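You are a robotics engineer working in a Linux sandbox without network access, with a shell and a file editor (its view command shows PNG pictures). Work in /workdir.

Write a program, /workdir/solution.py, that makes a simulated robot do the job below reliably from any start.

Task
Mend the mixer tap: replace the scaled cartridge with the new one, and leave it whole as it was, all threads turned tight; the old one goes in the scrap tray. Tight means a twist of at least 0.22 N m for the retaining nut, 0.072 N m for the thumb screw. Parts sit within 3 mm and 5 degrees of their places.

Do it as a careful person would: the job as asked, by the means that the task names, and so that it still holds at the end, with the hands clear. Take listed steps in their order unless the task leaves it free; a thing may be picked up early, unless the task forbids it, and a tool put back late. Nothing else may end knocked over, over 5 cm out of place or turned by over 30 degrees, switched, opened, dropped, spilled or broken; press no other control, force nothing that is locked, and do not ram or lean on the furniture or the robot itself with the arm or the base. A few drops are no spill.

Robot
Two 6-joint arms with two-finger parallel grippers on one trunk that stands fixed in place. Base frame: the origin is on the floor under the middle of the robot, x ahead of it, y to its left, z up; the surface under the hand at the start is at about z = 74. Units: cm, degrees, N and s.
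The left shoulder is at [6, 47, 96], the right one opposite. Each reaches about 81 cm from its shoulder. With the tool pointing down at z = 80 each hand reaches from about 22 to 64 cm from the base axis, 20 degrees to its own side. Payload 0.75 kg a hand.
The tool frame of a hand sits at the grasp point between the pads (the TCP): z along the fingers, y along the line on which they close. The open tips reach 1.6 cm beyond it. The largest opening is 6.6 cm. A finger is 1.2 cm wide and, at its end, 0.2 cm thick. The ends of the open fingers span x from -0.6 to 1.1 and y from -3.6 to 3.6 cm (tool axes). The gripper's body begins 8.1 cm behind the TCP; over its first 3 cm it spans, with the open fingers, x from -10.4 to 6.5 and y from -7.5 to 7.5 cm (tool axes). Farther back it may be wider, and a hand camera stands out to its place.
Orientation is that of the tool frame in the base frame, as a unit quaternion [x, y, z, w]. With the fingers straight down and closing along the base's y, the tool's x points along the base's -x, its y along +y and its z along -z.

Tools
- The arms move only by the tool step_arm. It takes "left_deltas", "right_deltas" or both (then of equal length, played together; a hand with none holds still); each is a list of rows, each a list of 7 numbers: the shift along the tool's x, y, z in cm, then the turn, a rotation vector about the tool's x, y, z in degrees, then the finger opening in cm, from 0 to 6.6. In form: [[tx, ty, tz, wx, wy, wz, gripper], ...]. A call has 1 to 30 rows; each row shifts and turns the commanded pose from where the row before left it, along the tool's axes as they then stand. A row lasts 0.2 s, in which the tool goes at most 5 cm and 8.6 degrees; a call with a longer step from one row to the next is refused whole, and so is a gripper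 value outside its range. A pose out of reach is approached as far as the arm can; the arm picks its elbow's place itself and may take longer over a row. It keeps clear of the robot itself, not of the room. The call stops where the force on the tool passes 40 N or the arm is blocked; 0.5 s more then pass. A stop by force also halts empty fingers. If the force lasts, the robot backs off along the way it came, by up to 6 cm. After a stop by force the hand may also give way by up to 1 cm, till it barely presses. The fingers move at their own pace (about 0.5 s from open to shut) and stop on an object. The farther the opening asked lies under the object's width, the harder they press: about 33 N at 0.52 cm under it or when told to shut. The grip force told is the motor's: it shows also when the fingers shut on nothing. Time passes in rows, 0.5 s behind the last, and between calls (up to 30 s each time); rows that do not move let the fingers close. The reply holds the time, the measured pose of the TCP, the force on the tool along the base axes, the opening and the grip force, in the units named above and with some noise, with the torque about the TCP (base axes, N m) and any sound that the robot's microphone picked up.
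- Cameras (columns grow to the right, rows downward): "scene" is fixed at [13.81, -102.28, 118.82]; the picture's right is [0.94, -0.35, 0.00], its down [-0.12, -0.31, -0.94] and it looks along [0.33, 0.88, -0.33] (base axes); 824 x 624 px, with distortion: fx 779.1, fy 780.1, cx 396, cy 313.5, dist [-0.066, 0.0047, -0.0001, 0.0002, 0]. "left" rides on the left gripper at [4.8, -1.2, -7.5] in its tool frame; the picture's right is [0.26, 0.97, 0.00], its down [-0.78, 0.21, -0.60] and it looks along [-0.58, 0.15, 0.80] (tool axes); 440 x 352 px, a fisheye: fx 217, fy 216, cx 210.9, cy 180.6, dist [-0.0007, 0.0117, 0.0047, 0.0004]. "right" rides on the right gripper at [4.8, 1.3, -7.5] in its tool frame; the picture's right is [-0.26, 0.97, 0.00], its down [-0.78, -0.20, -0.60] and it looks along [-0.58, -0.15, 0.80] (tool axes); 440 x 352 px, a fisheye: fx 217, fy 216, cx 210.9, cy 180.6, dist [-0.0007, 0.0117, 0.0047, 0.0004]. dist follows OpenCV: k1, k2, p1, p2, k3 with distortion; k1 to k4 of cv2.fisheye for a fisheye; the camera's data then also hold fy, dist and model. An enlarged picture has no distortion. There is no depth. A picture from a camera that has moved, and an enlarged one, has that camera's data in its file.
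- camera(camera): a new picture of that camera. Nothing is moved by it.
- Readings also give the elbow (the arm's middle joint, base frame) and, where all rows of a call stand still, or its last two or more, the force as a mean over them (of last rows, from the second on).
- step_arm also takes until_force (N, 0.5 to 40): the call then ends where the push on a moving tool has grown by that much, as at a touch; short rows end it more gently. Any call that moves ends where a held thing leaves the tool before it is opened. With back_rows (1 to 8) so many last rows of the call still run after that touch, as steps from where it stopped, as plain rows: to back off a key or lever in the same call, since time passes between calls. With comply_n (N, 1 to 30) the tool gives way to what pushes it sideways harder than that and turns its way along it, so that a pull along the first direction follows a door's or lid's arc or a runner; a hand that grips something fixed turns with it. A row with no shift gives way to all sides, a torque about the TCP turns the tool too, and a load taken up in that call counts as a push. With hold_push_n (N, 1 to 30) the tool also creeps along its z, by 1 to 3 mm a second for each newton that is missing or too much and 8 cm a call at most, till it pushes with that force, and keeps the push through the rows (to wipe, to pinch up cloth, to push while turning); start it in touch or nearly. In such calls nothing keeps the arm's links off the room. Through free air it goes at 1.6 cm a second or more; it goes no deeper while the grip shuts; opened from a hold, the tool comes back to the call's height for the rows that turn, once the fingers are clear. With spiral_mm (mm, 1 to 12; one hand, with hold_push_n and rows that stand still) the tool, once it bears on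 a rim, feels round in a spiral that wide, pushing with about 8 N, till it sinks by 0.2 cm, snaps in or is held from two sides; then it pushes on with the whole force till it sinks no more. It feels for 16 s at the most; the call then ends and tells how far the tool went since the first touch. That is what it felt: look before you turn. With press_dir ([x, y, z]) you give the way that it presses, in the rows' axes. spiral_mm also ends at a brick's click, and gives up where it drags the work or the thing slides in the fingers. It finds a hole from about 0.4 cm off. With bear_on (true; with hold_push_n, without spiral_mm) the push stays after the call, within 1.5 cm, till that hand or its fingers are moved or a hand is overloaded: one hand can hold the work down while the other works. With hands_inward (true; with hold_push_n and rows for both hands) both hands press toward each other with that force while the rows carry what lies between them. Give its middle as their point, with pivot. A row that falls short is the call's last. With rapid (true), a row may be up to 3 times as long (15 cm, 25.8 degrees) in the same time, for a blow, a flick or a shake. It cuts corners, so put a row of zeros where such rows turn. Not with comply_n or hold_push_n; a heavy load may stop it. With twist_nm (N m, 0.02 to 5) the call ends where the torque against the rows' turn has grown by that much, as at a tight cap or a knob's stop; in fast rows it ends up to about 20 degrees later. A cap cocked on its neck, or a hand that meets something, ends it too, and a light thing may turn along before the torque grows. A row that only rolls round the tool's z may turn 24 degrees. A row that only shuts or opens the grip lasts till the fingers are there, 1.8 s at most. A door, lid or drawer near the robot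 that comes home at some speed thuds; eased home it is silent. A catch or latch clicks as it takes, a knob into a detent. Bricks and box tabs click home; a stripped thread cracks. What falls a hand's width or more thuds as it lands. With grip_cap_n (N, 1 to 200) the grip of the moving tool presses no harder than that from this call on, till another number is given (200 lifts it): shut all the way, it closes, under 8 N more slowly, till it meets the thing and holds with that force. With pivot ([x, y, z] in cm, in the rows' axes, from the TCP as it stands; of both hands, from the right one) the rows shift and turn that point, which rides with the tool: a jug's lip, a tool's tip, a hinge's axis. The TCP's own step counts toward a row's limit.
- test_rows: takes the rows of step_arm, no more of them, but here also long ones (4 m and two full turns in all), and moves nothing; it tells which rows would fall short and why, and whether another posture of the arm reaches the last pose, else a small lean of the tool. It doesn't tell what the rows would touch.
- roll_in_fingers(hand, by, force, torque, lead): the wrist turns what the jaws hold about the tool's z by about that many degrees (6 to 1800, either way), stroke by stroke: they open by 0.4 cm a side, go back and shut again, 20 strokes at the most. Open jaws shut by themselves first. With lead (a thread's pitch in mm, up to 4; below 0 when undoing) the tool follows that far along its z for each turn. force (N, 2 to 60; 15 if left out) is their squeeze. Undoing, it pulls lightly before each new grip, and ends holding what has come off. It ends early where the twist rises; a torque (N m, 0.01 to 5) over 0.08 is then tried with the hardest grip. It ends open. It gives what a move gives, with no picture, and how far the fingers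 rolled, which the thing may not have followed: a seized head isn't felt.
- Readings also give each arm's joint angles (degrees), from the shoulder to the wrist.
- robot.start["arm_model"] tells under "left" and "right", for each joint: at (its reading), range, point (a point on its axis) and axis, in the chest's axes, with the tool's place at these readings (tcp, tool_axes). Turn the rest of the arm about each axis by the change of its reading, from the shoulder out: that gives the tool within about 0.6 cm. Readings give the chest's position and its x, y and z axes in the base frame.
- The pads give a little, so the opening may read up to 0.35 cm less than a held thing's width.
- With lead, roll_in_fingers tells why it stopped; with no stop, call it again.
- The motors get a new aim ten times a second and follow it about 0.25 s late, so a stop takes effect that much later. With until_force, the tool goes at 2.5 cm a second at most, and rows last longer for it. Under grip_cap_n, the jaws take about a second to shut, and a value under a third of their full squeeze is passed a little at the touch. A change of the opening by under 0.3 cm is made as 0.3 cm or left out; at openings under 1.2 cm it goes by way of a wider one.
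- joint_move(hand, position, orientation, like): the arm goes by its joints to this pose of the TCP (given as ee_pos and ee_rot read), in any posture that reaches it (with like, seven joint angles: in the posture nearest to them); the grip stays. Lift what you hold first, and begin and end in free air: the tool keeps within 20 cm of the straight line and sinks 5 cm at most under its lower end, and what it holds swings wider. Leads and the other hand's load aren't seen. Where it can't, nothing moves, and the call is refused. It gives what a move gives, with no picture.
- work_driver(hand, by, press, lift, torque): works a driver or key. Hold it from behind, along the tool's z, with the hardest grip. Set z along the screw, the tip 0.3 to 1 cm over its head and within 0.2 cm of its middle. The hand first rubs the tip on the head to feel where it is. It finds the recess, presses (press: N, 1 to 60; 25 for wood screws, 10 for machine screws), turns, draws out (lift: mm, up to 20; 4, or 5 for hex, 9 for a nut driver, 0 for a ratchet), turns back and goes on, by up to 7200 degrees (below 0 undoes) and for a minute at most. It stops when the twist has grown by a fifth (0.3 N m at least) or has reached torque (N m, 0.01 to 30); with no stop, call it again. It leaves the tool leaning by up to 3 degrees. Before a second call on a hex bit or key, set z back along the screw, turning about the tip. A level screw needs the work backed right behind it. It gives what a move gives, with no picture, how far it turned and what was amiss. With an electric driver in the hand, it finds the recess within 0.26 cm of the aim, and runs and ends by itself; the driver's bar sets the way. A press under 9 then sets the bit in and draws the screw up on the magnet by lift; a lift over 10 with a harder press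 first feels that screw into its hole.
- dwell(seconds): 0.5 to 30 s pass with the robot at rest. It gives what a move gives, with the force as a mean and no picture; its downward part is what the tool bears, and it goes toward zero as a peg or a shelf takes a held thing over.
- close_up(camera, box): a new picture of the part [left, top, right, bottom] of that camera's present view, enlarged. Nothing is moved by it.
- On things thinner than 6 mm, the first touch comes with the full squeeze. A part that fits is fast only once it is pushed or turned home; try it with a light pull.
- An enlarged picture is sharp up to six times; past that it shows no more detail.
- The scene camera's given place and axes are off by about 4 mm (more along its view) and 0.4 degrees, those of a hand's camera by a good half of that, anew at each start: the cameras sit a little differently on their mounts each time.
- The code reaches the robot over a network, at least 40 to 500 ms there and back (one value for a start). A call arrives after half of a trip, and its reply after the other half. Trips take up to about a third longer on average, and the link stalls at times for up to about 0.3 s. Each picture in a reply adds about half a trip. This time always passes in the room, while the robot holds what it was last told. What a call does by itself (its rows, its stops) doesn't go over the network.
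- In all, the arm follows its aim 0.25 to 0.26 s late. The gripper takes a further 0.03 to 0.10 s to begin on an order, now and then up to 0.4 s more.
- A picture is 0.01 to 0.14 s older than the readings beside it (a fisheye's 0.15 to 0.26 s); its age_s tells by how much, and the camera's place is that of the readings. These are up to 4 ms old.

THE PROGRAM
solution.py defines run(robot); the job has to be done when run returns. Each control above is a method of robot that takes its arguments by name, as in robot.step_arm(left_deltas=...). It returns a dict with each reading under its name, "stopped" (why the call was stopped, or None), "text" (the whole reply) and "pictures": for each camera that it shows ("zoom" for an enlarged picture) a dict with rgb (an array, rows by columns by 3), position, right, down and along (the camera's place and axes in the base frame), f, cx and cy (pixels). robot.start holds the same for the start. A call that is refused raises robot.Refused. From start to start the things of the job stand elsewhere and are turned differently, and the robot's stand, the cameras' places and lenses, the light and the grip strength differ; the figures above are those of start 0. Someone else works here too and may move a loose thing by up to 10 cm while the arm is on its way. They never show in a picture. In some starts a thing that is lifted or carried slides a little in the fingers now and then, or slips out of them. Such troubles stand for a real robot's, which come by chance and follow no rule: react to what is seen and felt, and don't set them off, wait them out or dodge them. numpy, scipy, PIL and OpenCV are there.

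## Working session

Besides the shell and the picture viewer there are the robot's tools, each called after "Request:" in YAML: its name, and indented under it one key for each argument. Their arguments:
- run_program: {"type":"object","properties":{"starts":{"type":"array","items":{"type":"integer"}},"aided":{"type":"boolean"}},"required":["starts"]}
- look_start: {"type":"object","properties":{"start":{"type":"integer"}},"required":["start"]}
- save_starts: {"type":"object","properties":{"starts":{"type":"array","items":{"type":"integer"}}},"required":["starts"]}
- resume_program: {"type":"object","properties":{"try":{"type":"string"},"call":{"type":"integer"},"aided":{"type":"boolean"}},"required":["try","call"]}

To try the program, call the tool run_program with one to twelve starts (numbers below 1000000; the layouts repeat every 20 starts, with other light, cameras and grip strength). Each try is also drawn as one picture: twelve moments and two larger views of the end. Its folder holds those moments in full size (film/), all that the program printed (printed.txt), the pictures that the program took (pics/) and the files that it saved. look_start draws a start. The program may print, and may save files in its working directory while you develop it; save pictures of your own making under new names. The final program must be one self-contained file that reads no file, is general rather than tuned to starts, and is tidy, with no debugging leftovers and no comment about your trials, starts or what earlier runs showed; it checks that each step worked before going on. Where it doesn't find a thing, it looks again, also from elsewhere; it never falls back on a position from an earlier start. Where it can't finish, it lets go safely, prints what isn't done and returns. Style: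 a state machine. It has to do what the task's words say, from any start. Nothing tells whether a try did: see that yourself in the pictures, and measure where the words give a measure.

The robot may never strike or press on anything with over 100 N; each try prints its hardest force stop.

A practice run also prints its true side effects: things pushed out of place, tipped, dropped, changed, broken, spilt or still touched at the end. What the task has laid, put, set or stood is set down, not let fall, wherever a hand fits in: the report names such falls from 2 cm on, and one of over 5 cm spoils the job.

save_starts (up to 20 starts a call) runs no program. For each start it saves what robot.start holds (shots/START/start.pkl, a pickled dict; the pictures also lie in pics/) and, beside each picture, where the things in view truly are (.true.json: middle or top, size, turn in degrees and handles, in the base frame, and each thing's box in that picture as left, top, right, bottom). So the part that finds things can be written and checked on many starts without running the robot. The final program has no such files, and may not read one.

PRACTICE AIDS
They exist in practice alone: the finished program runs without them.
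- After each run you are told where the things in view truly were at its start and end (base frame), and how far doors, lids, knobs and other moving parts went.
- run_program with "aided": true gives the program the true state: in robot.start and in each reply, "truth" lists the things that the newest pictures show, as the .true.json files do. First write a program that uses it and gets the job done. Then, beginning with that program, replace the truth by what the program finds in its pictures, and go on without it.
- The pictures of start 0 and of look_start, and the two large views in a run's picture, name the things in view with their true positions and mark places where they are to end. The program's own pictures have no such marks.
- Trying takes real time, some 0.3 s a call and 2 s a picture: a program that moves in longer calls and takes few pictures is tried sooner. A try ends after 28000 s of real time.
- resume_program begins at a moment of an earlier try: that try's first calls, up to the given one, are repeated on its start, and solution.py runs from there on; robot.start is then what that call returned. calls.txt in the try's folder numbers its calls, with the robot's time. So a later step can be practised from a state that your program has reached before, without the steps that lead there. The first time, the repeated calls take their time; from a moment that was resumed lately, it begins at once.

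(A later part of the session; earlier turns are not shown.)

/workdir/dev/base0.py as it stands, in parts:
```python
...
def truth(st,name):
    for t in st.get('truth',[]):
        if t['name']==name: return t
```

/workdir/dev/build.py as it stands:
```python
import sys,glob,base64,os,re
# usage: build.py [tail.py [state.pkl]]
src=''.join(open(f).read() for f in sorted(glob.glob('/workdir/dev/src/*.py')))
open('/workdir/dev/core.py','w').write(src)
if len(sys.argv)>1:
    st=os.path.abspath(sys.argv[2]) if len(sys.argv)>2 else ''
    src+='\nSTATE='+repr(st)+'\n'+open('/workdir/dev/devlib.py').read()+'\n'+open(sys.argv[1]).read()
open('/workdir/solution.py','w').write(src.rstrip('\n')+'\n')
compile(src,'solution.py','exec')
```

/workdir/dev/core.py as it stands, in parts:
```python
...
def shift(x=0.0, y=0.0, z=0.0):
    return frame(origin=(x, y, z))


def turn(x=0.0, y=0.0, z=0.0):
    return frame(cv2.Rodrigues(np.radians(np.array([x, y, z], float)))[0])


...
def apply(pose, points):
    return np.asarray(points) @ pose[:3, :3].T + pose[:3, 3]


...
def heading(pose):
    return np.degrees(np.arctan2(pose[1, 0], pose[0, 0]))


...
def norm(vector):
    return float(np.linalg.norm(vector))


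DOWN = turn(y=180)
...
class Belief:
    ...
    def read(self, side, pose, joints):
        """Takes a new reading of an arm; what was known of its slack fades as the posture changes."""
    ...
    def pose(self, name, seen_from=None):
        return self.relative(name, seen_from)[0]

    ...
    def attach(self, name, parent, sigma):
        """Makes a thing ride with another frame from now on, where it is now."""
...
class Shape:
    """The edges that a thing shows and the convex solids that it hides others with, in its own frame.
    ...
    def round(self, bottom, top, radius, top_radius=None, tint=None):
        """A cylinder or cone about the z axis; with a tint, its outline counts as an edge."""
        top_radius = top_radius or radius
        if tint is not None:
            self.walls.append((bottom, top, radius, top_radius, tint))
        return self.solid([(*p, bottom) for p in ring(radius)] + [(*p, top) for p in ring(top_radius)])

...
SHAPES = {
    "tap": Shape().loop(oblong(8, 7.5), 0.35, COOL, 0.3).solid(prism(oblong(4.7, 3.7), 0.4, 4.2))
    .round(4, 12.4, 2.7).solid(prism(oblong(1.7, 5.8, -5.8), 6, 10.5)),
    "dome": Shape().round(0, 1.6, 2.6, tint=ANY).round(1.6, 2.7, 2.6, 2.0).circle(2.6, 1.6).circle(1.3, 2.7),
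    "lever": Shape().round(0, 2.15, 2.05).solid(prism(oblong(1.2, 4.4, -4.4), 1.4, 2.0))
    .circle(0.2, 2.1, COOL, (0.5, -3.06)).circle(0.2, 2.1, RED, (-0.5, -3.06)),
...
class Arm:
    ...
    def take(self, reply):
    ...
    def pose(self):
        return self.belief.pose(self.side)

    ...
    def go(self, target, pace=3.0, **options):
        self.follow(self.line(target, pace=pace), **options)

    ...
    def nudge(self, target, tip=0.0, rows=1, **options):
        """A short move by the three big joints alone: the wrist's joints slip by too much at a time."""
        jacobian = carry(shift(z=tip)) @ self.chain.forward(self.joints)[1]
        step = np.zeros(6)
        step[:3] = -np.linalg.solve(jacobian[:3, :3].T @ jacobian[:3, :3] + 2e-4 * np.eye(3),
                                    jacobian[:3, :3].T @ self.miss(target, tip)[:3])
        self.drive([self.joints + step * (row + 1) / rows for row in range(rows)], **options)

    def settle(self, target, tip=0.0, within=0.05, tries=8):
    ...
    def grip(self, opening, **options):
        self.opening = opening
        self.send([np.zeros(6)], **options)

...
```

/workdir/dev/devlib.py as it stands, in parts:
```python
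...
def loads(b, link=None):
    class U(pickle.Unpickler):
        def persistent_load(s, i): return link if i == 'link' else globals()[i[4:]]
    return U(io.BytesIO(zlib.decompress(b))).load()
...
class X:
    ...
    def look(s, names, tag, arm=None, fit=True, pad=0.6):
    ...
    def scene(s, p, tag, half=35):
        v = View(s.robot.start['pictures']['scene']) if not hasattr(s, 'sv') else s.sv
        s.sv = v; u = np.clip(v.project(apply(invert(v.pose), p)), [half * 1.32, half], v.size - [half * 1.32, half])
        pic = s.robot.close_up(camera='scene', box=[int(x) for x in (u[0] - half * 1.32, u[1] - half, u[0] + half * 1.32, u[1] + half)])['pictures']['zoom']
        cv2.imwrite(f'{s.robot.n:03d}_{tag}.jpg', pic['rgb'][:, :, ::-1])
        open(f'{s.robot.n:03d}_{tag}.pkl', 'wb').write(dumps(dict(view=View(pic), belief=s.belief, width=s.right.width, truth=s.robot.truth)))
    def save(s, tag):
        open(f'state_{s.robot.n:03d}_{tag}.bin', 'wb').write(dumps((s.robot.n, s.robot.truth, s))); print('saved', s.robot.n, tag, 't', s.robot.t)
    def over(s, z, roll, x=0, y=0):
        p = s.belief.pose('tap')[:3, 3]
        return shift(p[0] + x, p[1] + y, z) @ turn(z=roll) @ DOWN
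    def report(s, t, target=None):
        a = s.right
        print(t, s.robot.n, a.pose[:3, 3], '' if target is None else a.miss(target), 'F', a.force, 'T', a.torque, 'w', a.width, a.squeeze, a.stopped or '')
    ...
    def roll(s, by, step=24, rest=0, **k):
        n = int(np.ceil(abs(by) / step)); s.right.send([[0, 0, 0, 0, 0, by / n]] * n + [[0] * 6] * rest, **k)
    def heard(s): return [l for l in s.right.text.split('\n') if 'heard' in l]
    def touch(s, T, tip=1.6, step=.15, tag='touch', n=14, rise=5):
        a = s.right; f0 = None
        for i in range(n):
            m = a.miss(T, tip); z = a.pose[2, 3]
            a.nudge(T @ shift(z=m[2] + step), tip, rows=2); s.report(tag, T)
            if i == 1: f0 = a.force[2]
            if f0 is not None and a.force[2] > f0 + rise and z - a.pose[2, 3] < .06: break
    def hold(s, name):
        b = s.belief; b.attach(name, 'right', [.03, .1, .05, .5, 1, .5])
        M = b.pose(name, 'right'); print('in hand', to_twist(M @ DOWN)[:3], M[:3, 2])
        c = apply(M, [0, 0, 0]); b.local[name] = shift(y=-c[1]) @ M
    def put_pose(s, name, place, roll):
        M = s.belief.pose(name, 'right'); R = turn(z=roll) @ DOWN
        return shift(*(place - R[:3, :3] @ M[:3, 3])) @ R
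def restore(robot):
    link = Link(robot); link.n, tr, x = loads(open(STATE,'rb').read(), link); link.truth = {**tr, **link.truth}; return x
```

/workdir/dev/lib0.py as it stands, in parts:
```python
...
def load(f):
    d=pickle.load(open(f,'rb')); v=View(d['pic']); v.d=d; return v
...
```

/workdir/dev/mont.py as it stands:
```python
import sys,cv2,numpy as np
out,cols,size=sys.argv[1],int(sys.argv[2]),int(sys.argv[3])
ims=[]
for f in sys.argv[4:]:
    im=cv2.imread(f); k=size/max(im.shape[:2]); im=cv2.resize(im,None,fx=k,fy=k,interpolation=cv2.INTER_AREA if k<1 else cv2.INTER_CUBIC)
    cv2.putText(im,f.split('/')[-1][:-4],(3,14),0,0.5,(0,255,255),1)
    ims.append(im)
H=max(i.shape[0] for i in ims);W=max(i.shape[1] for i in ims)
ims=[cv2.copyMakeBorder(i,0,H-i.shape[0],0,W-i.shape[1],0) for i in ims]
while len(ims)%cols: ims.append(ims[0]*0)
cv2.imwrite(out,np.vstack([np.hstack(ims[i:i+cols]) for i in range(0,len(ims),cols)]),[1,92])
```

View /tmp/m.jpg

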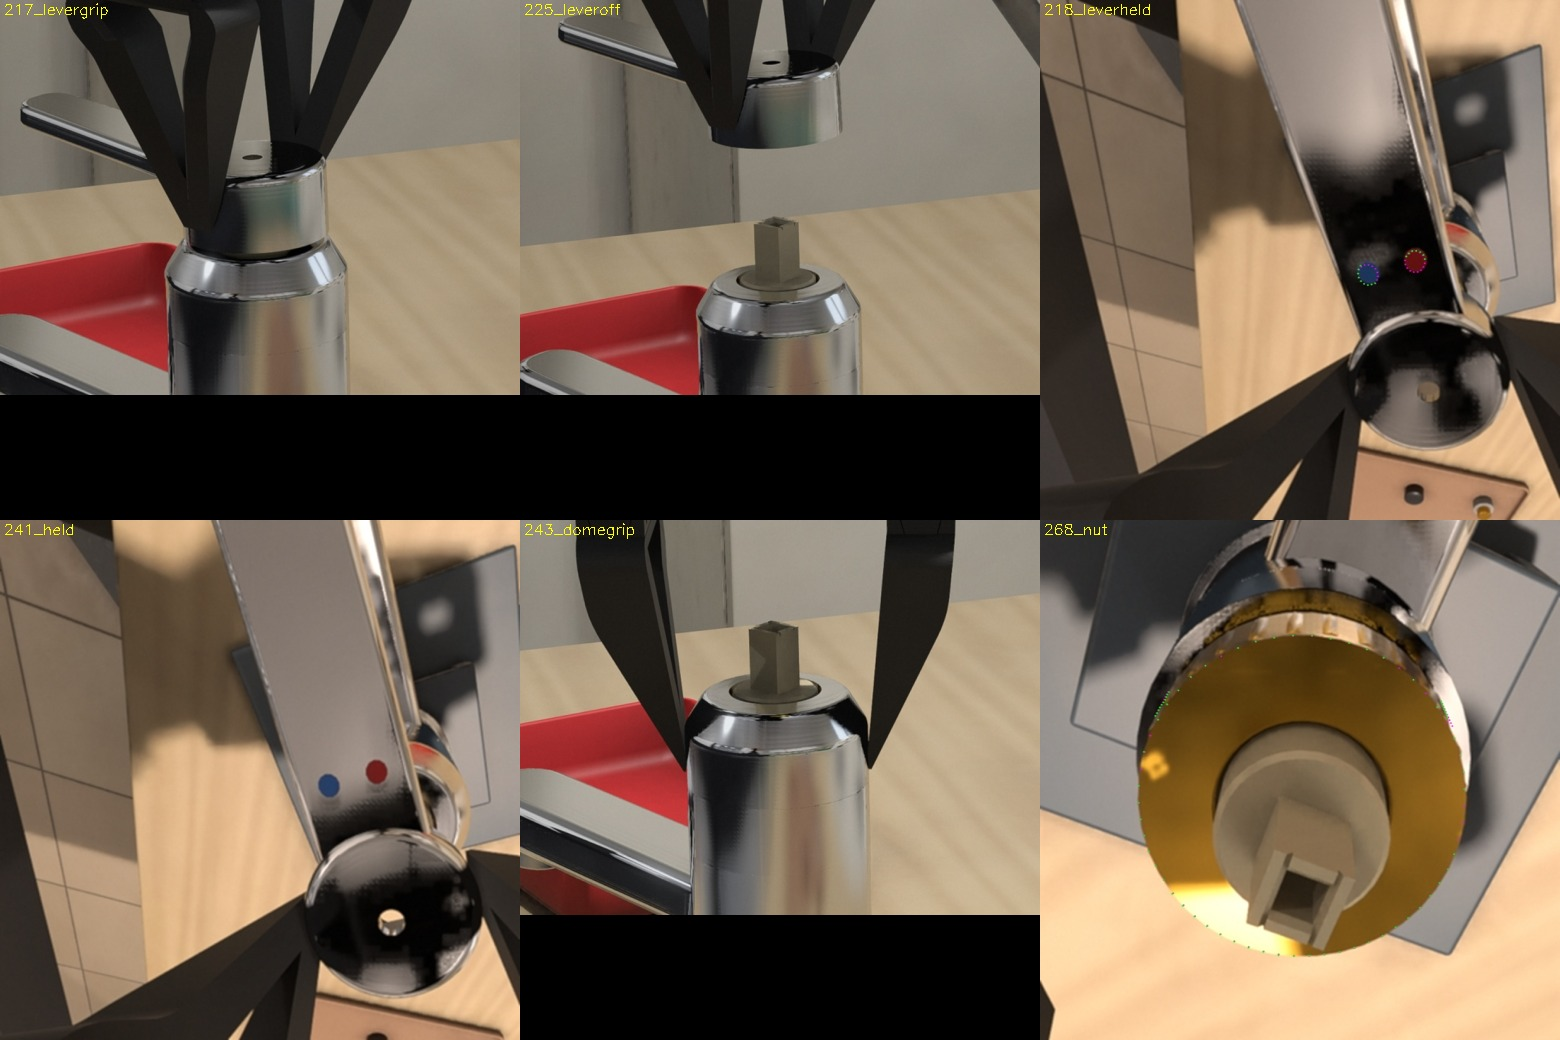

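```bash
cd /workdir; cat > dev/e10.py <<'EOF'
def run(robot):
    x = restore(robot); a = x.right; b = x.belief; top = b.pose('tap')[:3, 3] + [0, 0, 16.5]
    def tr(n):
        t = x.robot.truth[n]; print(' T', n, t['centre'], t['yaw'], t['tilt'], t['foot_top_z'])
    def q(t, c=0):
        print(t, 'lag %.1f q6 %.1f' % (c - a.joints[5], a.joints[5]), 'Tz', a.torque[2], 'Fz', a.force[2], 'p', a.pose[:3, 3], 'w', a.width, *x.heard(), a.stopped or '')
    rep = x.report; x.report = lambda *a: None
    def put(name, slot, roll, op, tn):
        p = apply(x.tray, [*slot, 0]); T = x.put_pose(name, p, roll)
        a.go(shift(z=19) @ T); a.go(shift(z=1) @ T); a.settle(shift(z=.5) @ T); x.touch(T, rise=3)
        assert a.width > 1, 'lost ' + name
        a.grip(op); b.attach(name, None, [.03] * 3 + [.3] * 3)
        a.go(shift(z=5) @ T, pace=1, rest=1); x.look([name], name + 'placed', pad=1, fit=False); tr(tn)
        a.go(shift(z=19) @ T)
    yaw = heading(b.pose('tap')) + 90; T = x.over(91.3, yaw)
    a.grip(0); x.hold('lever')
    a.go(shift(z=4.5) @ T, pace=.5, rest=1)
    put('lever', (4, -7), -90, 5.6, 'mixer lever'); a.opening = 6.6
    T = x.over(93, -110); a.go(shift(z=2) @ T); a.go(T, rest=1); x.look(['tap', 'dome'], 'dome')
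    T = x.over(88.3, -110); a.go(T, pace=.6); a.settle(T)
    a.grip(0); x.hold('dome'); a.go(shift(z=6) @ T, pace=.5)
    put('dome', (0, 2), -90, 6.6, 'dome shroud'); b.put('nut', 'tap', shift(z=12.5), [.02, .02, .05, .2, .2, 1])
    T = x.over(93, -20); a.go(shift(z=2) @ T); a.go(T, rest=1); x.look(['tap', 'nut'], 'nut'); x.look(['nut'], 'nut', pad=1.2)
    T = x.over(88.4, -20); a.opening = 6; a.go(T, pace=.6); a.settle(T); rep('at nut', T)
    top = top - [0, 0, 2]
    a.grip(0); q('grip'); c = a.joints[5]
    for d in [-2] * 6 + [-5] * 6:
        x.roll(d); c += d; q('roll', c)
    tr('retaining nut'); tr('mixer body')
    for i in range(9):
        a.grip(5.6); x.roll(165 - a.joints[5])
        a.grip(0); q('grip'); x.roll(-330); q('turned')
        z = a.pose[2, 3]; a.nudge(a.pose @ shift(z=-.35)); q('pull')
        x.scene(top, 'rolled', 45); tr('retaining nut')
        if a.pose[2, 3] > z + .15: break
        a.nudge(a.pose @ shift(z=.1))
    T = x.over(a.pose[2, 3], heading(a.pose @ DOWN))
    a.go(shift(z=5.5) @ T, pace=.4); b.put('nut', 'right', shift(z=1.7) @ DOWN, [.1, .03, .3, 1, 1, 1]); b.put('old', 'tap', shift(z=10.4), [.02, .02, .05, .2, .2, 1])
    a.go(x.over(95, -20), rest=1); x.scene(top + [0, 0, 1], 'nutoff', 60); x.look(['nut'], 'nutheld', pad=1); tr('retaining nut')
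    put('nut', (8, -1), -45, 6, 'retaining nut')
    yaw = heading(b.pose('tap'))
    T = x.over(94, yaw + 180); a.go(shift(z=2) @ T); a.go(T, rest=1); x.look(['tap', 'old'], 'old', fit=False); x.look(['old'], 'old', pad=1.2, fit=False); x.scene(top - [0, 0, 1], 'old', 45)
    T = x.over(94, yaw + 90); a.go(T, rest=1); x.look(['tap'], 'tap'); x.look(['old'], 'old', pad=1.2, fit=False)
    T = x.over(89.7, yaw + 90); a.opening = 4; a.go(T, pace=.6); a.settle(T); rep('at old', T); x.save('at_old')
    a.grip(0); rep('grip', T); x.hold('old')
    for z in (.5, 1.2, 2.5, 5): a.go(shift(z=z) @ T, pace=.4); rep('pull', T); print(*x.heard(), end='')
    x.scene(top, 'oldout', 60); x.look(['old'], 'oldheld', pad=1, fit=False); tr('scaled cartridge')
    for r in (90, 180, 270):
        a.go(shift(z=5) @ T @ turn(z=r - 180), rest=1); x.scene(top + [0, 0, 3], 'oldturn', 45)
    a.go(x.over(95, -20), rest=1)
    put('old', (-6, -8), -45, 4, 'scaled cartridge')
    SHAPES['neck'] = Shape().round(0, 1, 2.6)
    b.put('neck', 'tap', shift(z=12.4), [.02, .02, .02, .2, .2, 1])
    a.opening = 6.6
    for r, z in ((180, 92), (90, 92), (0, 90), (90, 89.5)):
        T = x.over(z, yaw + r); a.go(shift(z=2) @ T); a.go(T, rest=1); x.look(['tap'], 'tap'); x.look(['neck'], 'neck', pad=.5, fit=False)
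    x.scene(top - [0, 0, 1], 'neck', 40)
    x.save('stripped')
EOF
python3 dev/build.py dev/e10.py runs/010_start0/state_215_at_lever.bin
```

```text
(no output)
```

Request:
resume_program:
  try: "010_start0"
  call: 215
  aided: true

```text
start 0: the program crashed; ended at 485 s after 123 calls; force stops 0; side effects: none; picture: runs/014_start0/film.png
truly, at the start (base frame, cm): mixer body middle [39.0, -11.0, 80.7], turned -146.0 degrees; new cartridge middle [55.6, -55.8, 77.7], turned -88.0 degrees; mixer lever middle [38.2, -9.8, 90.7], turned -146.0 degrees; dome shroud middle [40.1, -12.6, 87.8], turned -146.0 degrees; screw cover middle [40.1, -12.6, 92.2], turned -146.0 degrees; scrap top [42.9, 16.4, 74.4], turned -79.0 degrees; scrap tray middle [42.9, 16.4, 75.5], turned -79.0 degrees; brown parts tray middle [47.2, -48.1, 74.8], turned -88.0 degrees
truly, at the end (base frame, cm): mixer body middle [39.0, -11.0, 80.7], turned -146.0 degrees; new cartridge middle [55.6, -55.7, 77.7], turned -88.0 degrees; mixer lever middle [40.2, -48.9, 75.9], turned -180.0 degrees; retaining nut middle [46.4, -56.2, 75.2], turned -157.0 degrees; dome shroud middle [49.0, -48.1, 75.7], turned -127.0 degrees; thumb screw middle [55.3, -39.2, 75.6], turned 172.0 degrees; screw cover middle [46.8, -40.0, 75.1], turned -154.0 degrees; scaled cartridge middle [40.0, -12.6, 87.7], turned -147.0 degrees; scrap tray middle [42.9, 16.4, 75.5], turned -79.0 degrees; tap leaflet middle [75.6, -15.7, 87.3], turned -83.0 degrees; brown parts tray middle [47.2, -48.1, 74.8], turned -88.0 degrees
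 Fz -0.2 p [ 40.07 -12.7   88.27] w 4.56 
turned lag 164.8 q6 -164.8 Tz -0.07 Fz 3.1 p [ 40.1  -12.69  88.38] w 4.56 
pull lag 165.1 q6 -165.1 Tz -0.04 Fz -4.4 p [ 40.08 -12.7   88.36] w 4.56 
 T retaining nut [40.1, -12.6, 87.6] -169.0 0 [86.8, 88.4]
grip lag -164.4 q6 164.4 Tz 0.02 Fz 1.1 p [ 40.09 -12.76  88.37] w 4.63 
turned lag 164.9 q6 -164.9 Tz -0.05 Fz 3.3 p [ 40.02 -12.73  88.46] w 4.63 
pull lag 165.1 q6 -165.1 Tz -0.05 Fz -5.1 p [ 40.   -12.74  88.44] w 4.63 
 T retaining nut [40.1, -12.6, 87.7] 160.0 0 [87.0, 88.5]
grip lag -164.6 q6 164.6 Tz 0.02 Fz 1.3 p [ 40.03 -12.83  88.51] w 4.61 
turned lag 164.4 q6 -164.4 Tz 0.02 Fz 0.1 p [ 39.96 -12.74  88.61] w 4.61 
pull lag 164.9 q6 -164.9 Tz -0.03 Fz -4.6 p [ 39.96 -12.74  88.75] w 4.61 
 T retaining nut [40.1, -12.6, 88.1] 128.0 1 [87.2, 88.9]
grip lag -165.0 q6 165.0 Tz -0.02 Fz -0.1 p [ 40.08 -12.73  88.87] w 4.58 
turned lag 164.6 q6 -164.6 Tz 0.0 Fz 3.2 p [ 40.05 -12.7   88.82] w 4.56 
pull lag 164.8 q6 -164.8 Tz -0.02 Fz -2.9 p [ 40.01 -12.7   89.03] w 4.56 
 T retaining nut [40.0, -12.7, 88.0] 97.0 1 [87.2, 88.8]
  fit nut n 76 share 0.89 surprise 2.4 [-0.2   0.04  0.08 -0.13 -0.16 -0.  ]
 T retaining nut [39.8, -12.5, 94.2] -136.0 0 [93.4, 95.0]
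 T retaining nut [46.4, -56.2, 75.2] -157.0 0 [74.4, 75.9]
  fit tap n 160 share 1.00 surprise 1.0 [ 0.01  0.03  0.02 -0.01 -0.02 -0.03]
at old 338 [ 40.04 -12.61  89.78] [ 0.01 -0.05 -0.08  0.15  0.14  0.39] F [-3.8 -2.5 -2.9] T [ 0.1  -0.07  0.  ] w 3.96 0.0 
Traceback (most recent call last):
  File "solution.py", line 751, in run
    T = x.over(89.7, yaw + 90); a.opening = 4; a.go(T, pace=.6); a.settle(T); rep('at old', T); x.save('at_old')
                                                                                                ~~~~~~^^^^^^^^^^
  File "solution.py", line 673, in save
    open(f'state_{s.robot.n:03d}_{tag}.bin', 'wb').write(dumps((s.robot.n, s.robot.truth, s))); print('saved', s.robot.n, tag, 't', s.robot.t)
                                                         ~~~~~^^^^^^^^^^^^^^^^^^^^^^^^^^^^^^^
  File "solution.py", line 626, in dumps
    b = io.BytesIO(); _P(b).dump(o); return zlib.compress(b.getvalue())
                      ~~~~~~~~~~^^^
AttributeError: Can't get local object 'run.<locals>.<lambda>'
```

```bash
cd /workdir; head -40 runs/014_start0/printed.txt | cut -c1-200; ls runs/014_start0; tail -3 runs/014_start0/calls_log.txt | cut -c1-300
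```

```text
in hand [ 0.02 -0.04  2.11] [ 0.01  0.   -1.  ]
 T mixer lever [40.2, -48.9, 75.9] -180.0 0 [74.4, 77.3]
  fit tap n 152 share 0.99 surprise 1.7 [ 0.    0.02  0.06 -0.   -0.05 -0.04]
  fit dome n 116 share 0.71 surprise 2.6 [-0.04 -0.02  0.06  0.09 -0.34 -0.01]
in hand [ 0.07 -0.    1.99] [ 0.    0.01 -1.  ]
 T dome shroud [49.0, -48.1, 75.7] -127.0 0 [74.4, 77.1]
  fit tap n 159 share 0.99 surprise 2.0 [ 0.04  0.05  0.05  0.03 -0.09 -0.05]
  fit nut n 80 share 0.57 surprise 3.0 [ 0.03 -0.03  0.15  0.15  0.08 -0.  ]
  fit nut n 80 share 0.59 surprise 5.4 [ 0.04 -0.06  0.13  0.32  0.32  0.  ]
at nut 265 [ 40.1  -12.63  88.35] [-0.03 -0.03  0.05 -0.57  0.24 -0.03] F [-4.3 -3.5  1.1] T [ 0.02 -0.13  0.  ] w 5.98 0.0 
grip lag -67.9 q6 67.9 Tz 0.02 Fz 1.4 p [ 40.11 -12.61  88.32] w 4.63 
roll lag -0.9 q6 66.8 Tz -0.16 Fz 5.0 p [ 40.11 -12.61  88.32] w 4.63 
roll lag -0.6 q6 64.5 Tz -0.07 Fz 3.9 p [ 40.11 -12.61  88.32] w 4.63 
roll lag -0.7 q6 62.6 Tz -0.15 Fz 4.4 p [ 40.11 -12.62  88.32] w 4.63 
roll lag -0.3 q6 60.2 Tz -0.04 Fz 2.5 p [ 40.11 -12.62  88.32] w 4.63 
roll lag -0.1 q6 58.0 Tz -0.02 Fz 1.8 p [ 40.1  -12.61  88.33] w 4.63 
roll lag -0.5 q6 56.4 Tz -0.07 Fz 7.3 p [ 40.11 -12.63  88.32] w 4.63 
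roll lag -0.1 q6 51.0 Tz -0.06 Fz 7.4 p [ 40.1  -12.63  88.32] w 4.63 
roll lag -0.1 q6 46.0 Tz -0.05 Fz 7.0 p [ 40.1  -12.63  88.32] w 4.63 
roll lag -0.4 q6 41.3 Tz -0.04 Fz 6.0 p [ 40.1  -12.63  88.32] w 4.63 
roll lag -0.1 q6 36.0 Tz -0.04 Fz 5.0 p [ 40.1  -12.63  88.33] w 4.63 
roll lag -0.5 q6 31.4 Tz -0.06 Fz 5.1 p [ 40.1  -12.64  88.34] w 4.63 
roll lag -0.5 q6 26.4 Tz -0.06 Fz 5.7 p [ 40.1  -12.64  88.34] w 4.63 
 T retaining nut [40.0, -12.6, 87.3] -105.0 0 [86.6, 88.1]
 T mixer body [39.0, -11.0, 80.7] -146.0 0 [74.0, 87.4]
grip lag -164.6 q6 164.6 Tz 0.0 Fz 1.6 p [ 40.13 -12.64  88.28] w 4.63 
turned lag 164.5 q6 -164.5 Tz -0.01 Fz 6.2 p [ 40.17 -12.63  88.36] w 4.63 
pull lag 164.7 q6 -164.7 Tz -0.06 Fz -4.4 p [ 40.16 -12.63  88.33] w 4.63 
 T retaining nut [40.0, -12.6, 87.5] -137.0 0 [86.7, 88.2]
grip lag -164.6 q6 164.6 Tz 0.03 Fz -0.2 p [ 40.07 -12.7   88.27] w 4.56 
turned lag 164.8 q6 -164.8 Tz -0.07 Fz 3.1 p [ 40.1  -12.69  88.38] w 4.56 
pull lag 165.1 q6 -165.1 Tz -0.04 Fz -4.4 p [ 40.08 -12.7   88.36] w 4.56 
 T retaining nut [40.1, -12.6, 87.6] -169.0 0 [86.8, 88.4]
grip lag -164.4 q6 164.4 Tz 0.02 Fz 1.1 p [ 40.09 -12.76  88.37] w 4.63 
turned lag 164.9 q6 -164.9 Tz -0.05 Fz 3.3 p [ 40.02 -12.73  88.46] w 4.63 
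pull lag 165.1 q6 -165.1 Tz -0.05 Fz -5.1 p [ 40.   -12.74  88.44] w 4.63 
 T retaining nut [40.1, -12.6, 87.7] 160.0 0 [87.0, 88.5]
grip lag -164.6 q6 164.6 Tz 0.02 Fz 1.3 p [ 40.03 -12.83  88.51] w 4.61 
turned lag 164.4 q6 -164.4 Tz 0.02 Fz 0.1 p [ 39.96 -12.74  88.61] w 4.61 
pull lag 164.9 q6 -164.9 Tz -0.03 Fz -4.6 p [ 39.96 -12.74  88.75] w 4.61 
232_leverplaced.jpg
232_leverplaced.pkl
236_dome.jpg
236_dome.pkl
254_domeplaced.jpg
254_domeplaced.pkl
258_nut.jpg
258_nut.pkl
259_nut.jpg
259_nut.pkl
284_rolled.jpg
284_rolled.pkl
291_rolled.jpg
291_rolled.pkl
298_rolled.jpg
298_rolled.pkl
305_rolled.jpg
305_rolled.pkl
312_rolled.jpg
312_rolled.pkl
316_nutoff.jpg
316_nutoff.pkl
317_nutheld.jpg
317_nutheld.pkl
326_nutplaced.jpg
326_nutplaced.pkl
330_old.jpg
330_old.pkl
331_old.jpg
331_old.pkl
332_old.jpg
332_old.pkl
334_tap.jpg
334_tap.pkl
335_old.jpg
335_old.pkl
calls.txt
calls_log.txt
film
film.png
pics
printed.txt
solution.py
state_338_at_old.bin
336 482.9 step_arm {'right_deltas': (7, [0.35, 0.2, 4.86, 0.88, 0.22, 0.05], 4.0)} -> [40.66, -13.37, 90.14] [1.2, 1.0, 3.2] [-0.13, 0.08, 0.03] 3.96 0.1 
337 484.1 step_arm {'right_deltas': (2, [-0.24, -0.11, 0.44, 0.63, -0.14, 0.24], 4.0)} -> [40.46, -13.57, 89.53] [1.1, 1.1, 2.0] [-0.13, 0.02, 0.03] 3.96 0.0 
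338 485.3 step_arm {'right_deltas': (2, [-0.03, 0.4, -1.11, -1.53, 0.41, 0.16], 4.0)} -> [40.55, -13.56, 89.79] [-3.8, -2.5, -2.9] [0.1, -0.07, 0.0] 3.96 0.0 
```

```bash
cd /workdir; cat > dev/e11.py <<'EOF'
def run(robot):
    x = restore(robot); a = x.right
    b = loads(open('/workdir/runs/014_start0/335_old.pkl', 'rb').read())['belief']; x.belief = a.belief = x.left.belief = b
    x.robot.n = 338; a.take(robot.start); a.lead = np.zeros(6); a.opening = 4
    top = b.pose('tap')[:3, 3] + [0, 0, 14.5]
    def tr(n):
        t = x.robot.truth[n]; print(' T', n, t['centre'], t['yaw'], t['tilt'], t['foot_top_z'])
    def put(name, slot, roll, op, tn):
        p = apply(x.tray, [*slot, 0]); T = x.put_pose(name, p, roll)
        a.go(shift(z=19) @ T); a.go(shift(z=1) @ T); a.settle(shift(z=.5) @ T); x.touch(T, rise=3)
        a.grip(op); b.attach(name, None, [.03] * 3 + [.3] * 3)
        a.go(shift(z=5) @ T, pace=1, rest=1); x.look([name], name + 'placed', pad=1, fit=False); tr(tn)
        a.go(shift(z=19) @ T)
    yaw = heading(b.pose('tap')); T = x.over(89.7, yaw + 90); a.settle(T)
    a.grip(0); x.report('grip', T); x.hold('old')
    for z in (.5, 1.2, 2.5, 5): a.go(shift(z=z) @ T, pace=.4); x.report('pull', T); print(*x.heard(), end='')
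    x.scene(top, 'oldout', 60); x.look(['old'], 'oldheld', pad=1, fit=False); tr('scaled cartridge')
    for r in (-70, -30, 30, 70):
        a.go(shift(z=5) @ T @ turn(z=r), rest=1); x.scene(top + [0, 0, 3], 'oldturn', 40)
    a.go(x.over(95, -20), rest=1)
    put('old', (-6, -8), -45, 4, 'scaled cartridge')
    SHAPES['neck'] = Shape().round(0, 1, 2.6)
    b.put('neck', 'tap', shift(z=12.4), [.02, .02, .02, .2, .2, 1])
    a.opening = 6.6
    for r, z in ((180, 92), (90, 92), (0, 90), (90, 89.5)):
        T = x.over(z, yaw + r); a.go(shift(z=2) @ T); a.go(T, rest=1); x.look(['tap'], 'tap'); x.look(['neck'], 'neck', pad=.5, fit=False)
    x.scene(top - [0, 0, 1], 'neck', 40)
    a.go(x.over(98, -20))
    for n, rolls in (('nut', (-90, 0)), ('dome', (-90, 0)), ('lever', (-90, -10)), ('cover', (-90, 0)), ('new', (-88, 2, -178))):
        p = b.pose(n)[:3, 3]
        for r in rolls:
            z = 85 if n == 'new' else 82
            T = shift(p[0], p[1], z) @ turn(z=r) @ DOWN
            if a.pose[2, 3] > 90: a.go(shift(z=12) @ T)
            if n == 'new' and a.pose[2, 3] < 84: a.go(shift(z=3) @ a.pose)
            a.go(T, rest=1); x.look([n], n + 'tray', pad=1, fit=False)
    x.save('stripped')
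EOF
python3 dev/build.py dev/e11.py runs/010_start0/state_215_at_lever.bin
```

```text
(no output)
```

Request:
resume_program:
  try: "014_start0"
  call: 338
  aided: true

```text
start 0: the program ran to its end; ended at 627 s after 76 calls; force stops 0; side effects: none; picture: runs/015_start0/film.png
truly, at the start (base frame, cm): mixer body middle [39.0, -11.0, 80.7], turned -146.0 degrees; new cartridge middle [55.6, -55.8, 77.7], turned -88.0 degrees; mixer lever middle [38.2, -9.8, 90.7], turned -146.0 degrees; dome shroud middle [40.1, -12.6, 87.8], turned -146.0 degrees; screw cover middle [40.1, -12.6, 92.2], turned -146.0 degrees; scrap top [42.9, 16.4, 74.4], turned -79.0 degrees; scrap tray middle [42.9, 16.4, 75.5], turned -79.0 degrees; brown parts tray middle [47.2, -48.1, 74.8], turned -88.0 degrees
truly, at the end (base frame, cm): mixer body middle [39.0, -11.0, 80.7], turned -146.0 degrees; new cartridge middle [55.6, -55.8, 77.7], turned -88.0 degrees; mixer lever middle [40.7, -49.7, 75.4], turned 177.0 degrees; retaining nut middle [46.3, -56.2, 75.2], turned -160.0 degrees; dome shroud middle [49.0, -48.1, 75.7], turned -127.0 degrees; thumb screw middle [55.4, -39.2, 75.6], turned 172.0 degrees; screw cover middle [46.9, -40.0, 75.1], turned -154.0 degrees; scaled cartridge middle [38.3, -43.4, 78.0], turned -138.0 degrees; scrap top [42.9, 16.4, 74.4], turned -79.0 degrees; brown parts tray middle [47.3, -48.1, 74.8], turned -88.0 degrees; scrap tray middle [42.9, 16.4, 75.5], turned -79.0 degrees; small washing tub middle [93.0, -61.5, 78.5], turned -90.0 degrees; tap leaflet middle [75.6, -15.7, 87.3], turned -83.0 degrees
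grip 341 [ 40.08 -12.61  89.65] [-0.01 -0.01  0.05 -0.05  0.24  0.4 ] F [2.  1.9 0.4] T [ 0.04 -0.07  0.01] w 2.26 33.0 
in hand [-0.01  0.01  5.25] [ 0.  0. -1.]
pull 342 [ 40.07 -12.64  90.11] [-0.03 -0.04 -0.41  0.51  0.09  0.12] F [ 2.5  3.  -3.4] T [ 0.04  0.05 -0.02] w 2.26 33.3 
pull 343 [ 40.   -12.59  90.98] [ 0.05 -0.07 -1.28 -0.26  0.09 -0.26] F [ 1.7  1.7 -5.3] T [ 0.17 -0.07 -0.03] w 2.26 33.0 
pull 344 [ 40.07 -12.57  92.2 ] [ 0.02  0.   -2.5  -0.25 -0.15 -0.05] F [ 1.4  1.3 -4.3] T [ 0.07 -0.15  0.02] w 2.26 33.0 
pull 345 [ 40.   -12.5   94.95] [ 0.12 -0.02 -5.25  0.21  0.26 -0.2 ] F [-0.5  0.2 -4.8] T [ 0.05 -0.17 -0.02] w 2.26 33.1 
 T scaled cartridge [40.0, -12.5, 93.1] -146.0 0 [89.8, 96.4]
touch 363 [ 38.88 -42.35  80.07] [ 0.1  -0.05 -0.42 -0.48  0.37 -0.5 ] F [-6.3  2.6 12.1] T [-0.07 -0.23  0.04] w 2.28 33.1 
touch 364 [ 38.9  -42.25  79.93] [ 0.15  0.02 -0.28 -0.13  0.39 -0.4 ] F [-6.8  2.  13.2] T [-0.14 -0.06 -0.06] w 2.28 32.5 
touch 365 [ 38.97 -42.28  79.9 ] [ 0.08  0.06 -0.25 -0.05  0.6  -0.14] F [-7.8  2.5 15.3] T [-0.18 -0.15  0.02] w 2.28 33.0 
touch 366 [ 39.02 -42.3   79.91] [ 0.03  0.08 -0.26 -0.15  0.63 -0.03] F [-6.6  3.1 19.6] T [-0.17  0.15 -0.02] w 2.28 33.4 
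 T scaled cartridge [38.3, -43.4, 78.0] -138.0 17 [74.3, 81.8]
  fit tap n 146 share 1.00 surprise 2.6 [-0.02  0.07  0.07  0.06 -0.    0.05]
  fit tap n 146 share 1.00 surprise 1.0 [-0.02  0.03  0.01 -0.02  0.01 -0.03]
  fit tap n 132 share 1.00 surprise 1.5 [-0.01  0.04  0.04  0.06  0.03 -0.03]
  fit tap n 134 share 0.99 surprise 1.9 [ 0.01  0.05  0.05 -0.01 -0.03 -0.05]
saved 414 stripped t 626.3
```

```bash
ls /workdir/runs/015_start0
```

```text
346_oldout.jpg
346_oldout.pkl
347_oldheld.jpg
347_oldheld.pkl
349_oldturn.jpg
349_oldturn.pkl
351_oldturn.jpg
351_oldturn.pkl
353_oldturn.jpg
353_oldturn.pkl
355_oldturn.jpg
355_oldturn.pkl
369_oldplaced.jpg
369_oldplaced.pkl
373_tap.jpg
373_tap.pkl
374_neck.jpg
374_neck.pkl
377_tap.jpg
377_tap.pkl
378_neck.jpg
378_neck.pkl
382_tap.jpg
382_tap.pkl
383_neck.jpg
383_neck.pkl
387_tap.jpg
387_tap.pkl
388_neck.jpg
388_neck.pkl
389_neck.jpg
389_neck.pkl
393_nuttray.jpg
393_nuttray.pkl
395_nuttray.jpg
395_nuttray.pkl
397_dometray.jpg
397_dometray.pkl
399_dometray.jpg
399_dometray.pkl
401_levertray.jpg
401_levertray.pkl
403_levertray.jpg
403_levertray.pkl
405_covertray.jpg
405_covertray.pkl
407_covertray.jpg
407_covertray.pkl
410_newtray.jpg
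410_newtray.pkl
412_newtray.jpg
412_newtray.pkl
414_newtray.jpg
414_newtray.pkl
calls.txt
calls_log.txt
film
film.png
pics
printed.txt
solution.py
state_414_stripped.bin
```

```bash
cd /workdir/runs/015_start0; python3 ../../dev/mont.py /tmp/m.jpg 4 440 346* 347*jpg 349*jpg 351*jpg 353*jpg 355*jpg 374*jpg 378*jpg 383*jpg 388*jpg 389*jpg 369*jpg 2>&1 | tail -1; python3 ../../dev/mont.py /tmp/m.jpg 4 440 346*jpg 347*jpg 349*jpg 351*jpg 353*jpg 355*jpg 374*jpg 378*jpg 383*jpg 388*jpg 389*jpg 369*jpg; python3 ../../dev/mont.py /tmp/m2.jpg 4 440 *tray.jpg
```

```text
AttributeError: 'NoneType' object has no attribute 'shape'
```

View /tmp/m.jpg

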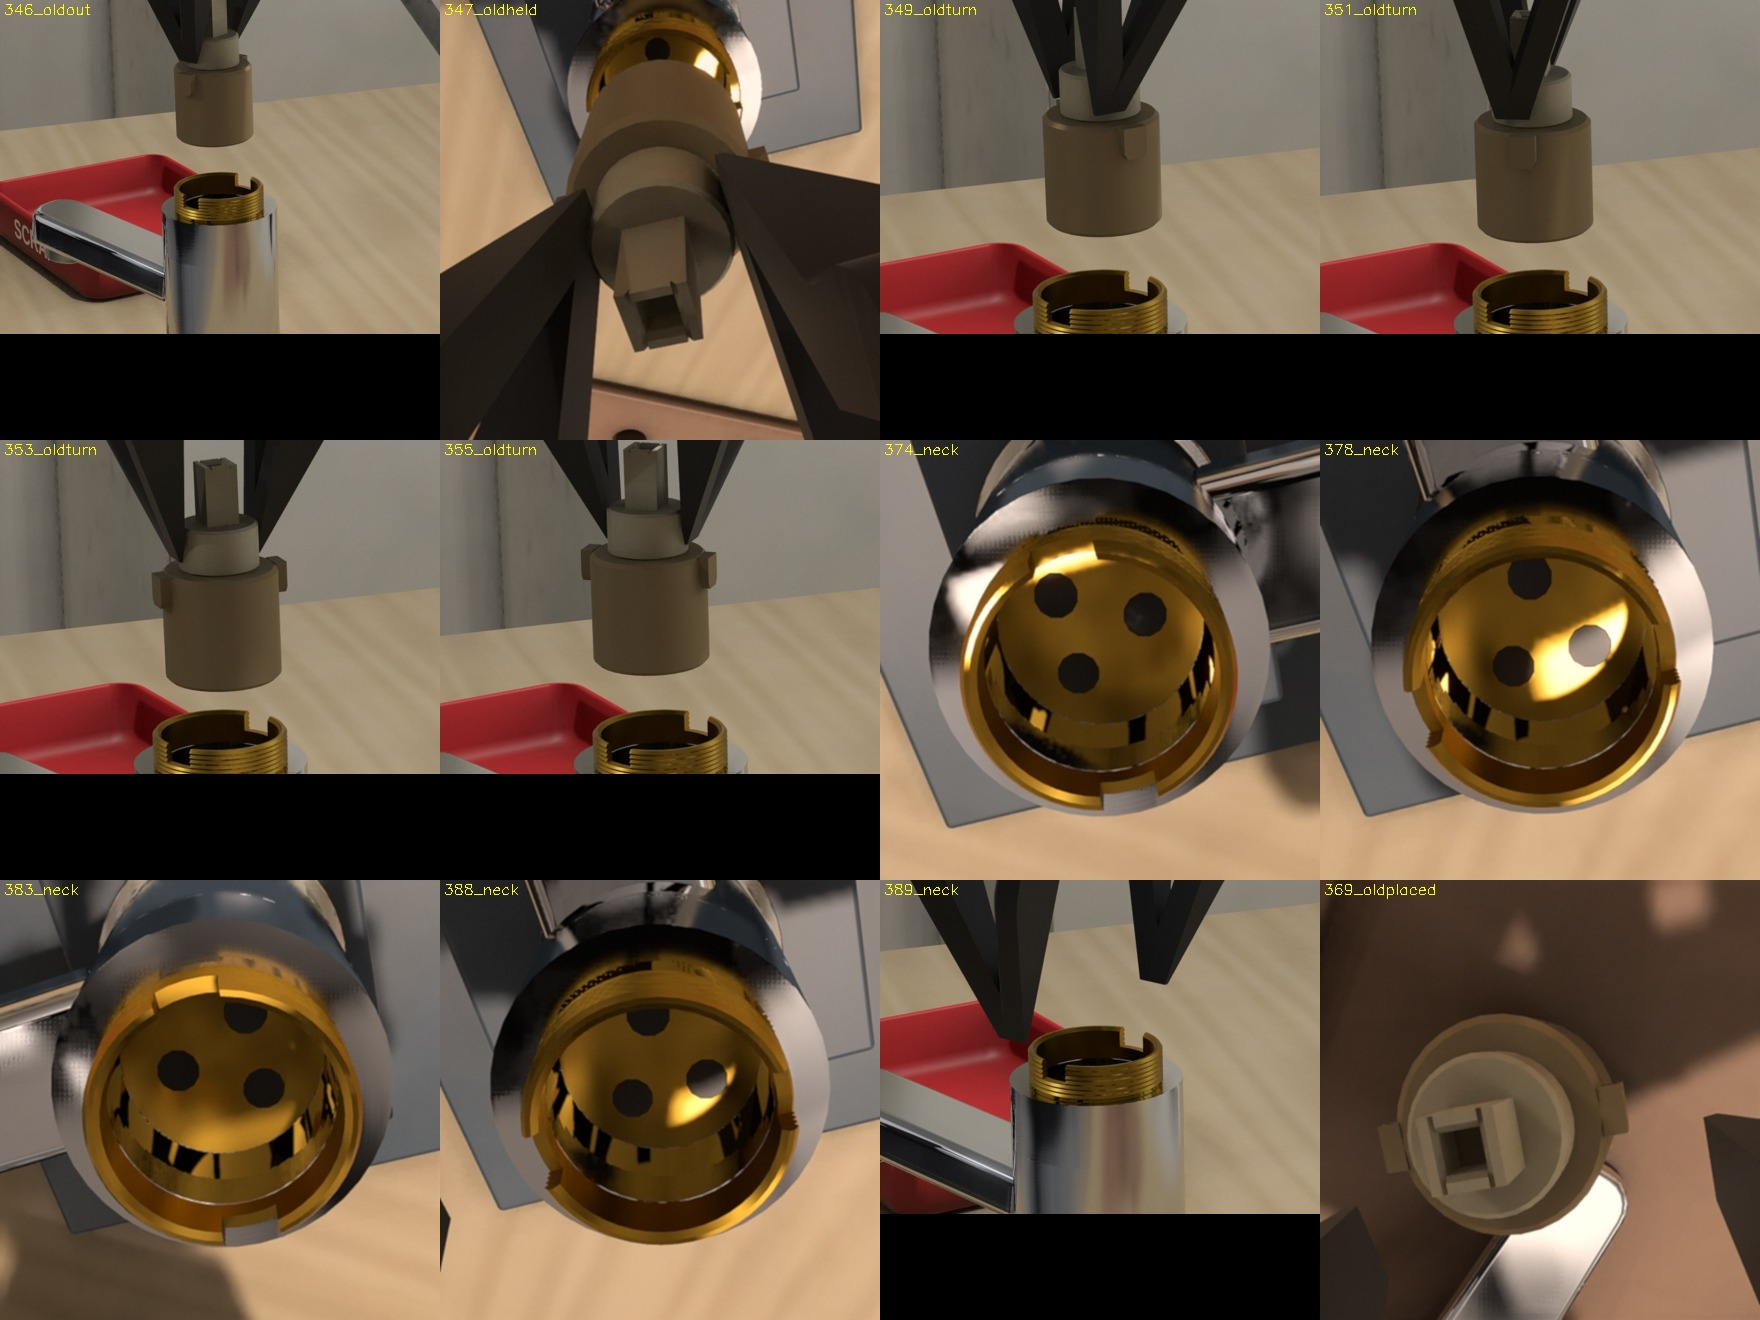

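View /tmp/m2.jpg

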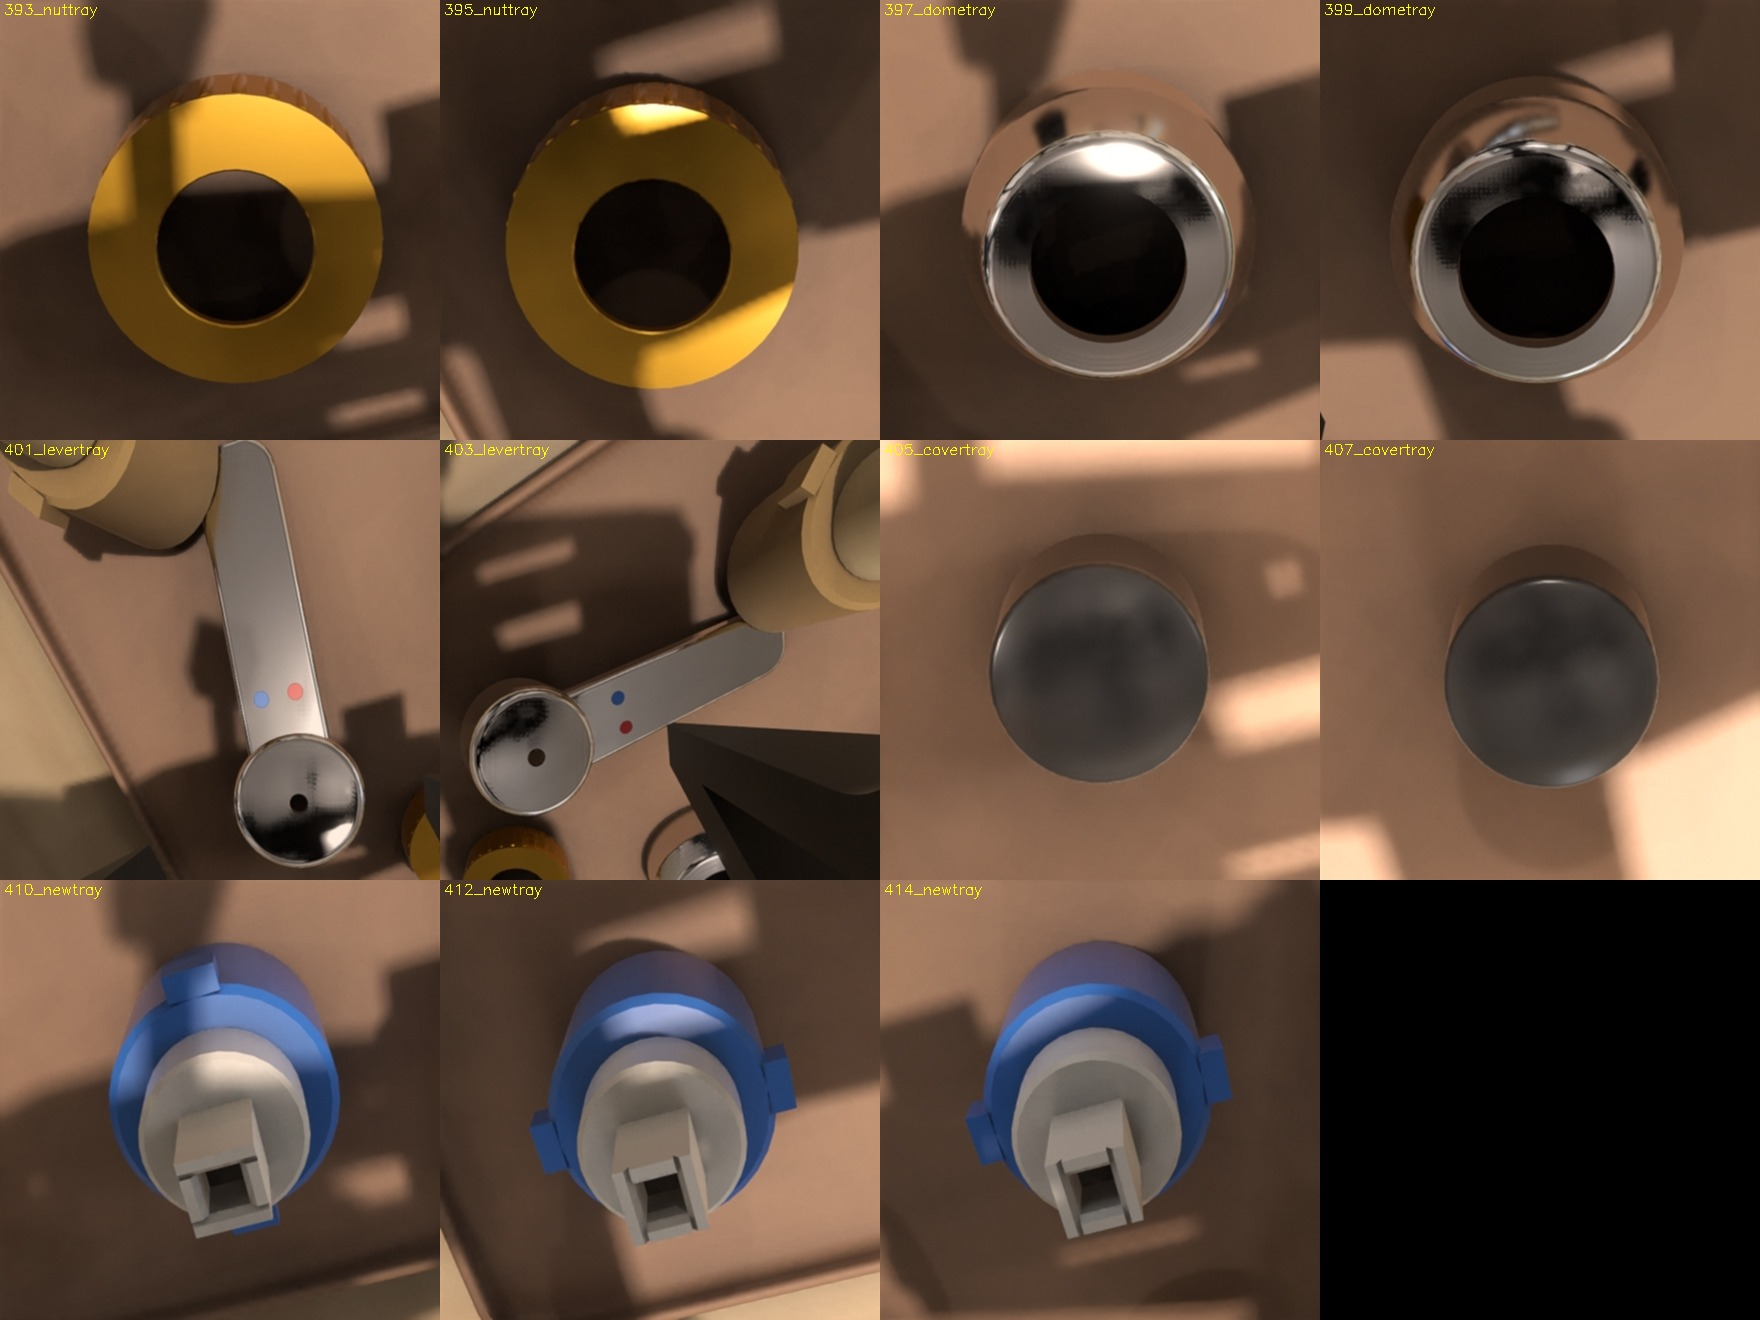

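```bash
cd /workdir; cat > /tmp/lay.py <<'EOF'
import json,glob,numpy as np
np.set_printoptions(precision=1,suppress=True,linewidth=200)
T={}
for s in range(20):
    d={}
    for f in glob.glob(f'shots/{s}/pics/*.true.json'):
        j=json.load(open(f))
        for t in j['things']: d[t['name']]=t
    T[s]=d
    g=lambda n:d.get(n)
    tap=np.array(g('screw cover')['centre'][:2]) if g('screw cover') else None
    tr=g('brown parts tray'); y=np.radians(tr['yaw']); R=np.array([[np.cos(y),-np.sin(y)],[np.sin(y),np.cos(y)]])
    h=np.array(tr['centre'][:2])+R@[-8.5,8.5]
    new=g('new cartridge'); lf=g('tap leaflet')
    print(s,'tap',tap,g('mixer body')['yaw'],'tray',np.array(tr['centre'][:2]),tr['yaw'],'holder-tap %.0f'%np.linalg.norm(h-tap),'tap in tray',R.T@(tap-tr['centre'][:2]),'new',new and (R.T@(np.array(new['centre'][:2])-tr['centre'][:2]),new['yaw']),'scrap',g('scrap tray') and (g('scrap tray')['centre'][:2],g('scrap tray')['yaw']),'leaf',lf and (lf['centre'][:2],lf['yaw']))
    print('    ',[(n,t['centre'],t['size']) for n,t in d.items() if not any(k in n for k in ('mixer','cartr','dome','screw','scrap','parts tray','leaflet')) and t['centre'][0]<75 and abs(t['centre'][1])<80])
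print(T[0].get('tap leaflet'), T[0]['scrap tray'], T[0]['scrap'])
EOF
python3 /tmp/lay.py
```

```text
0 tap [ 40.1 -12.6] -146.0 tray [ 47.2 -48.1] -88.0 holder-tap 31 tap in tray [-35.7  -5.9] new (array([8. , 8.1]), -88.0) scrap ([42.9, 16.4], -79.0) leaf None
     []Traceback (most recent call last):
  File "/tmp/lay.py", line 12, in <module>
    tr=g('brown parts tray'); y=np.radians(tr['yaw']); R=np.array([[np.cos(y),-np.sin(y)],[np.sin(y),np.cos(y)]])
                                           ~~^^^^^^^
TypeError: 'NoneType' object is not subscriptable
```

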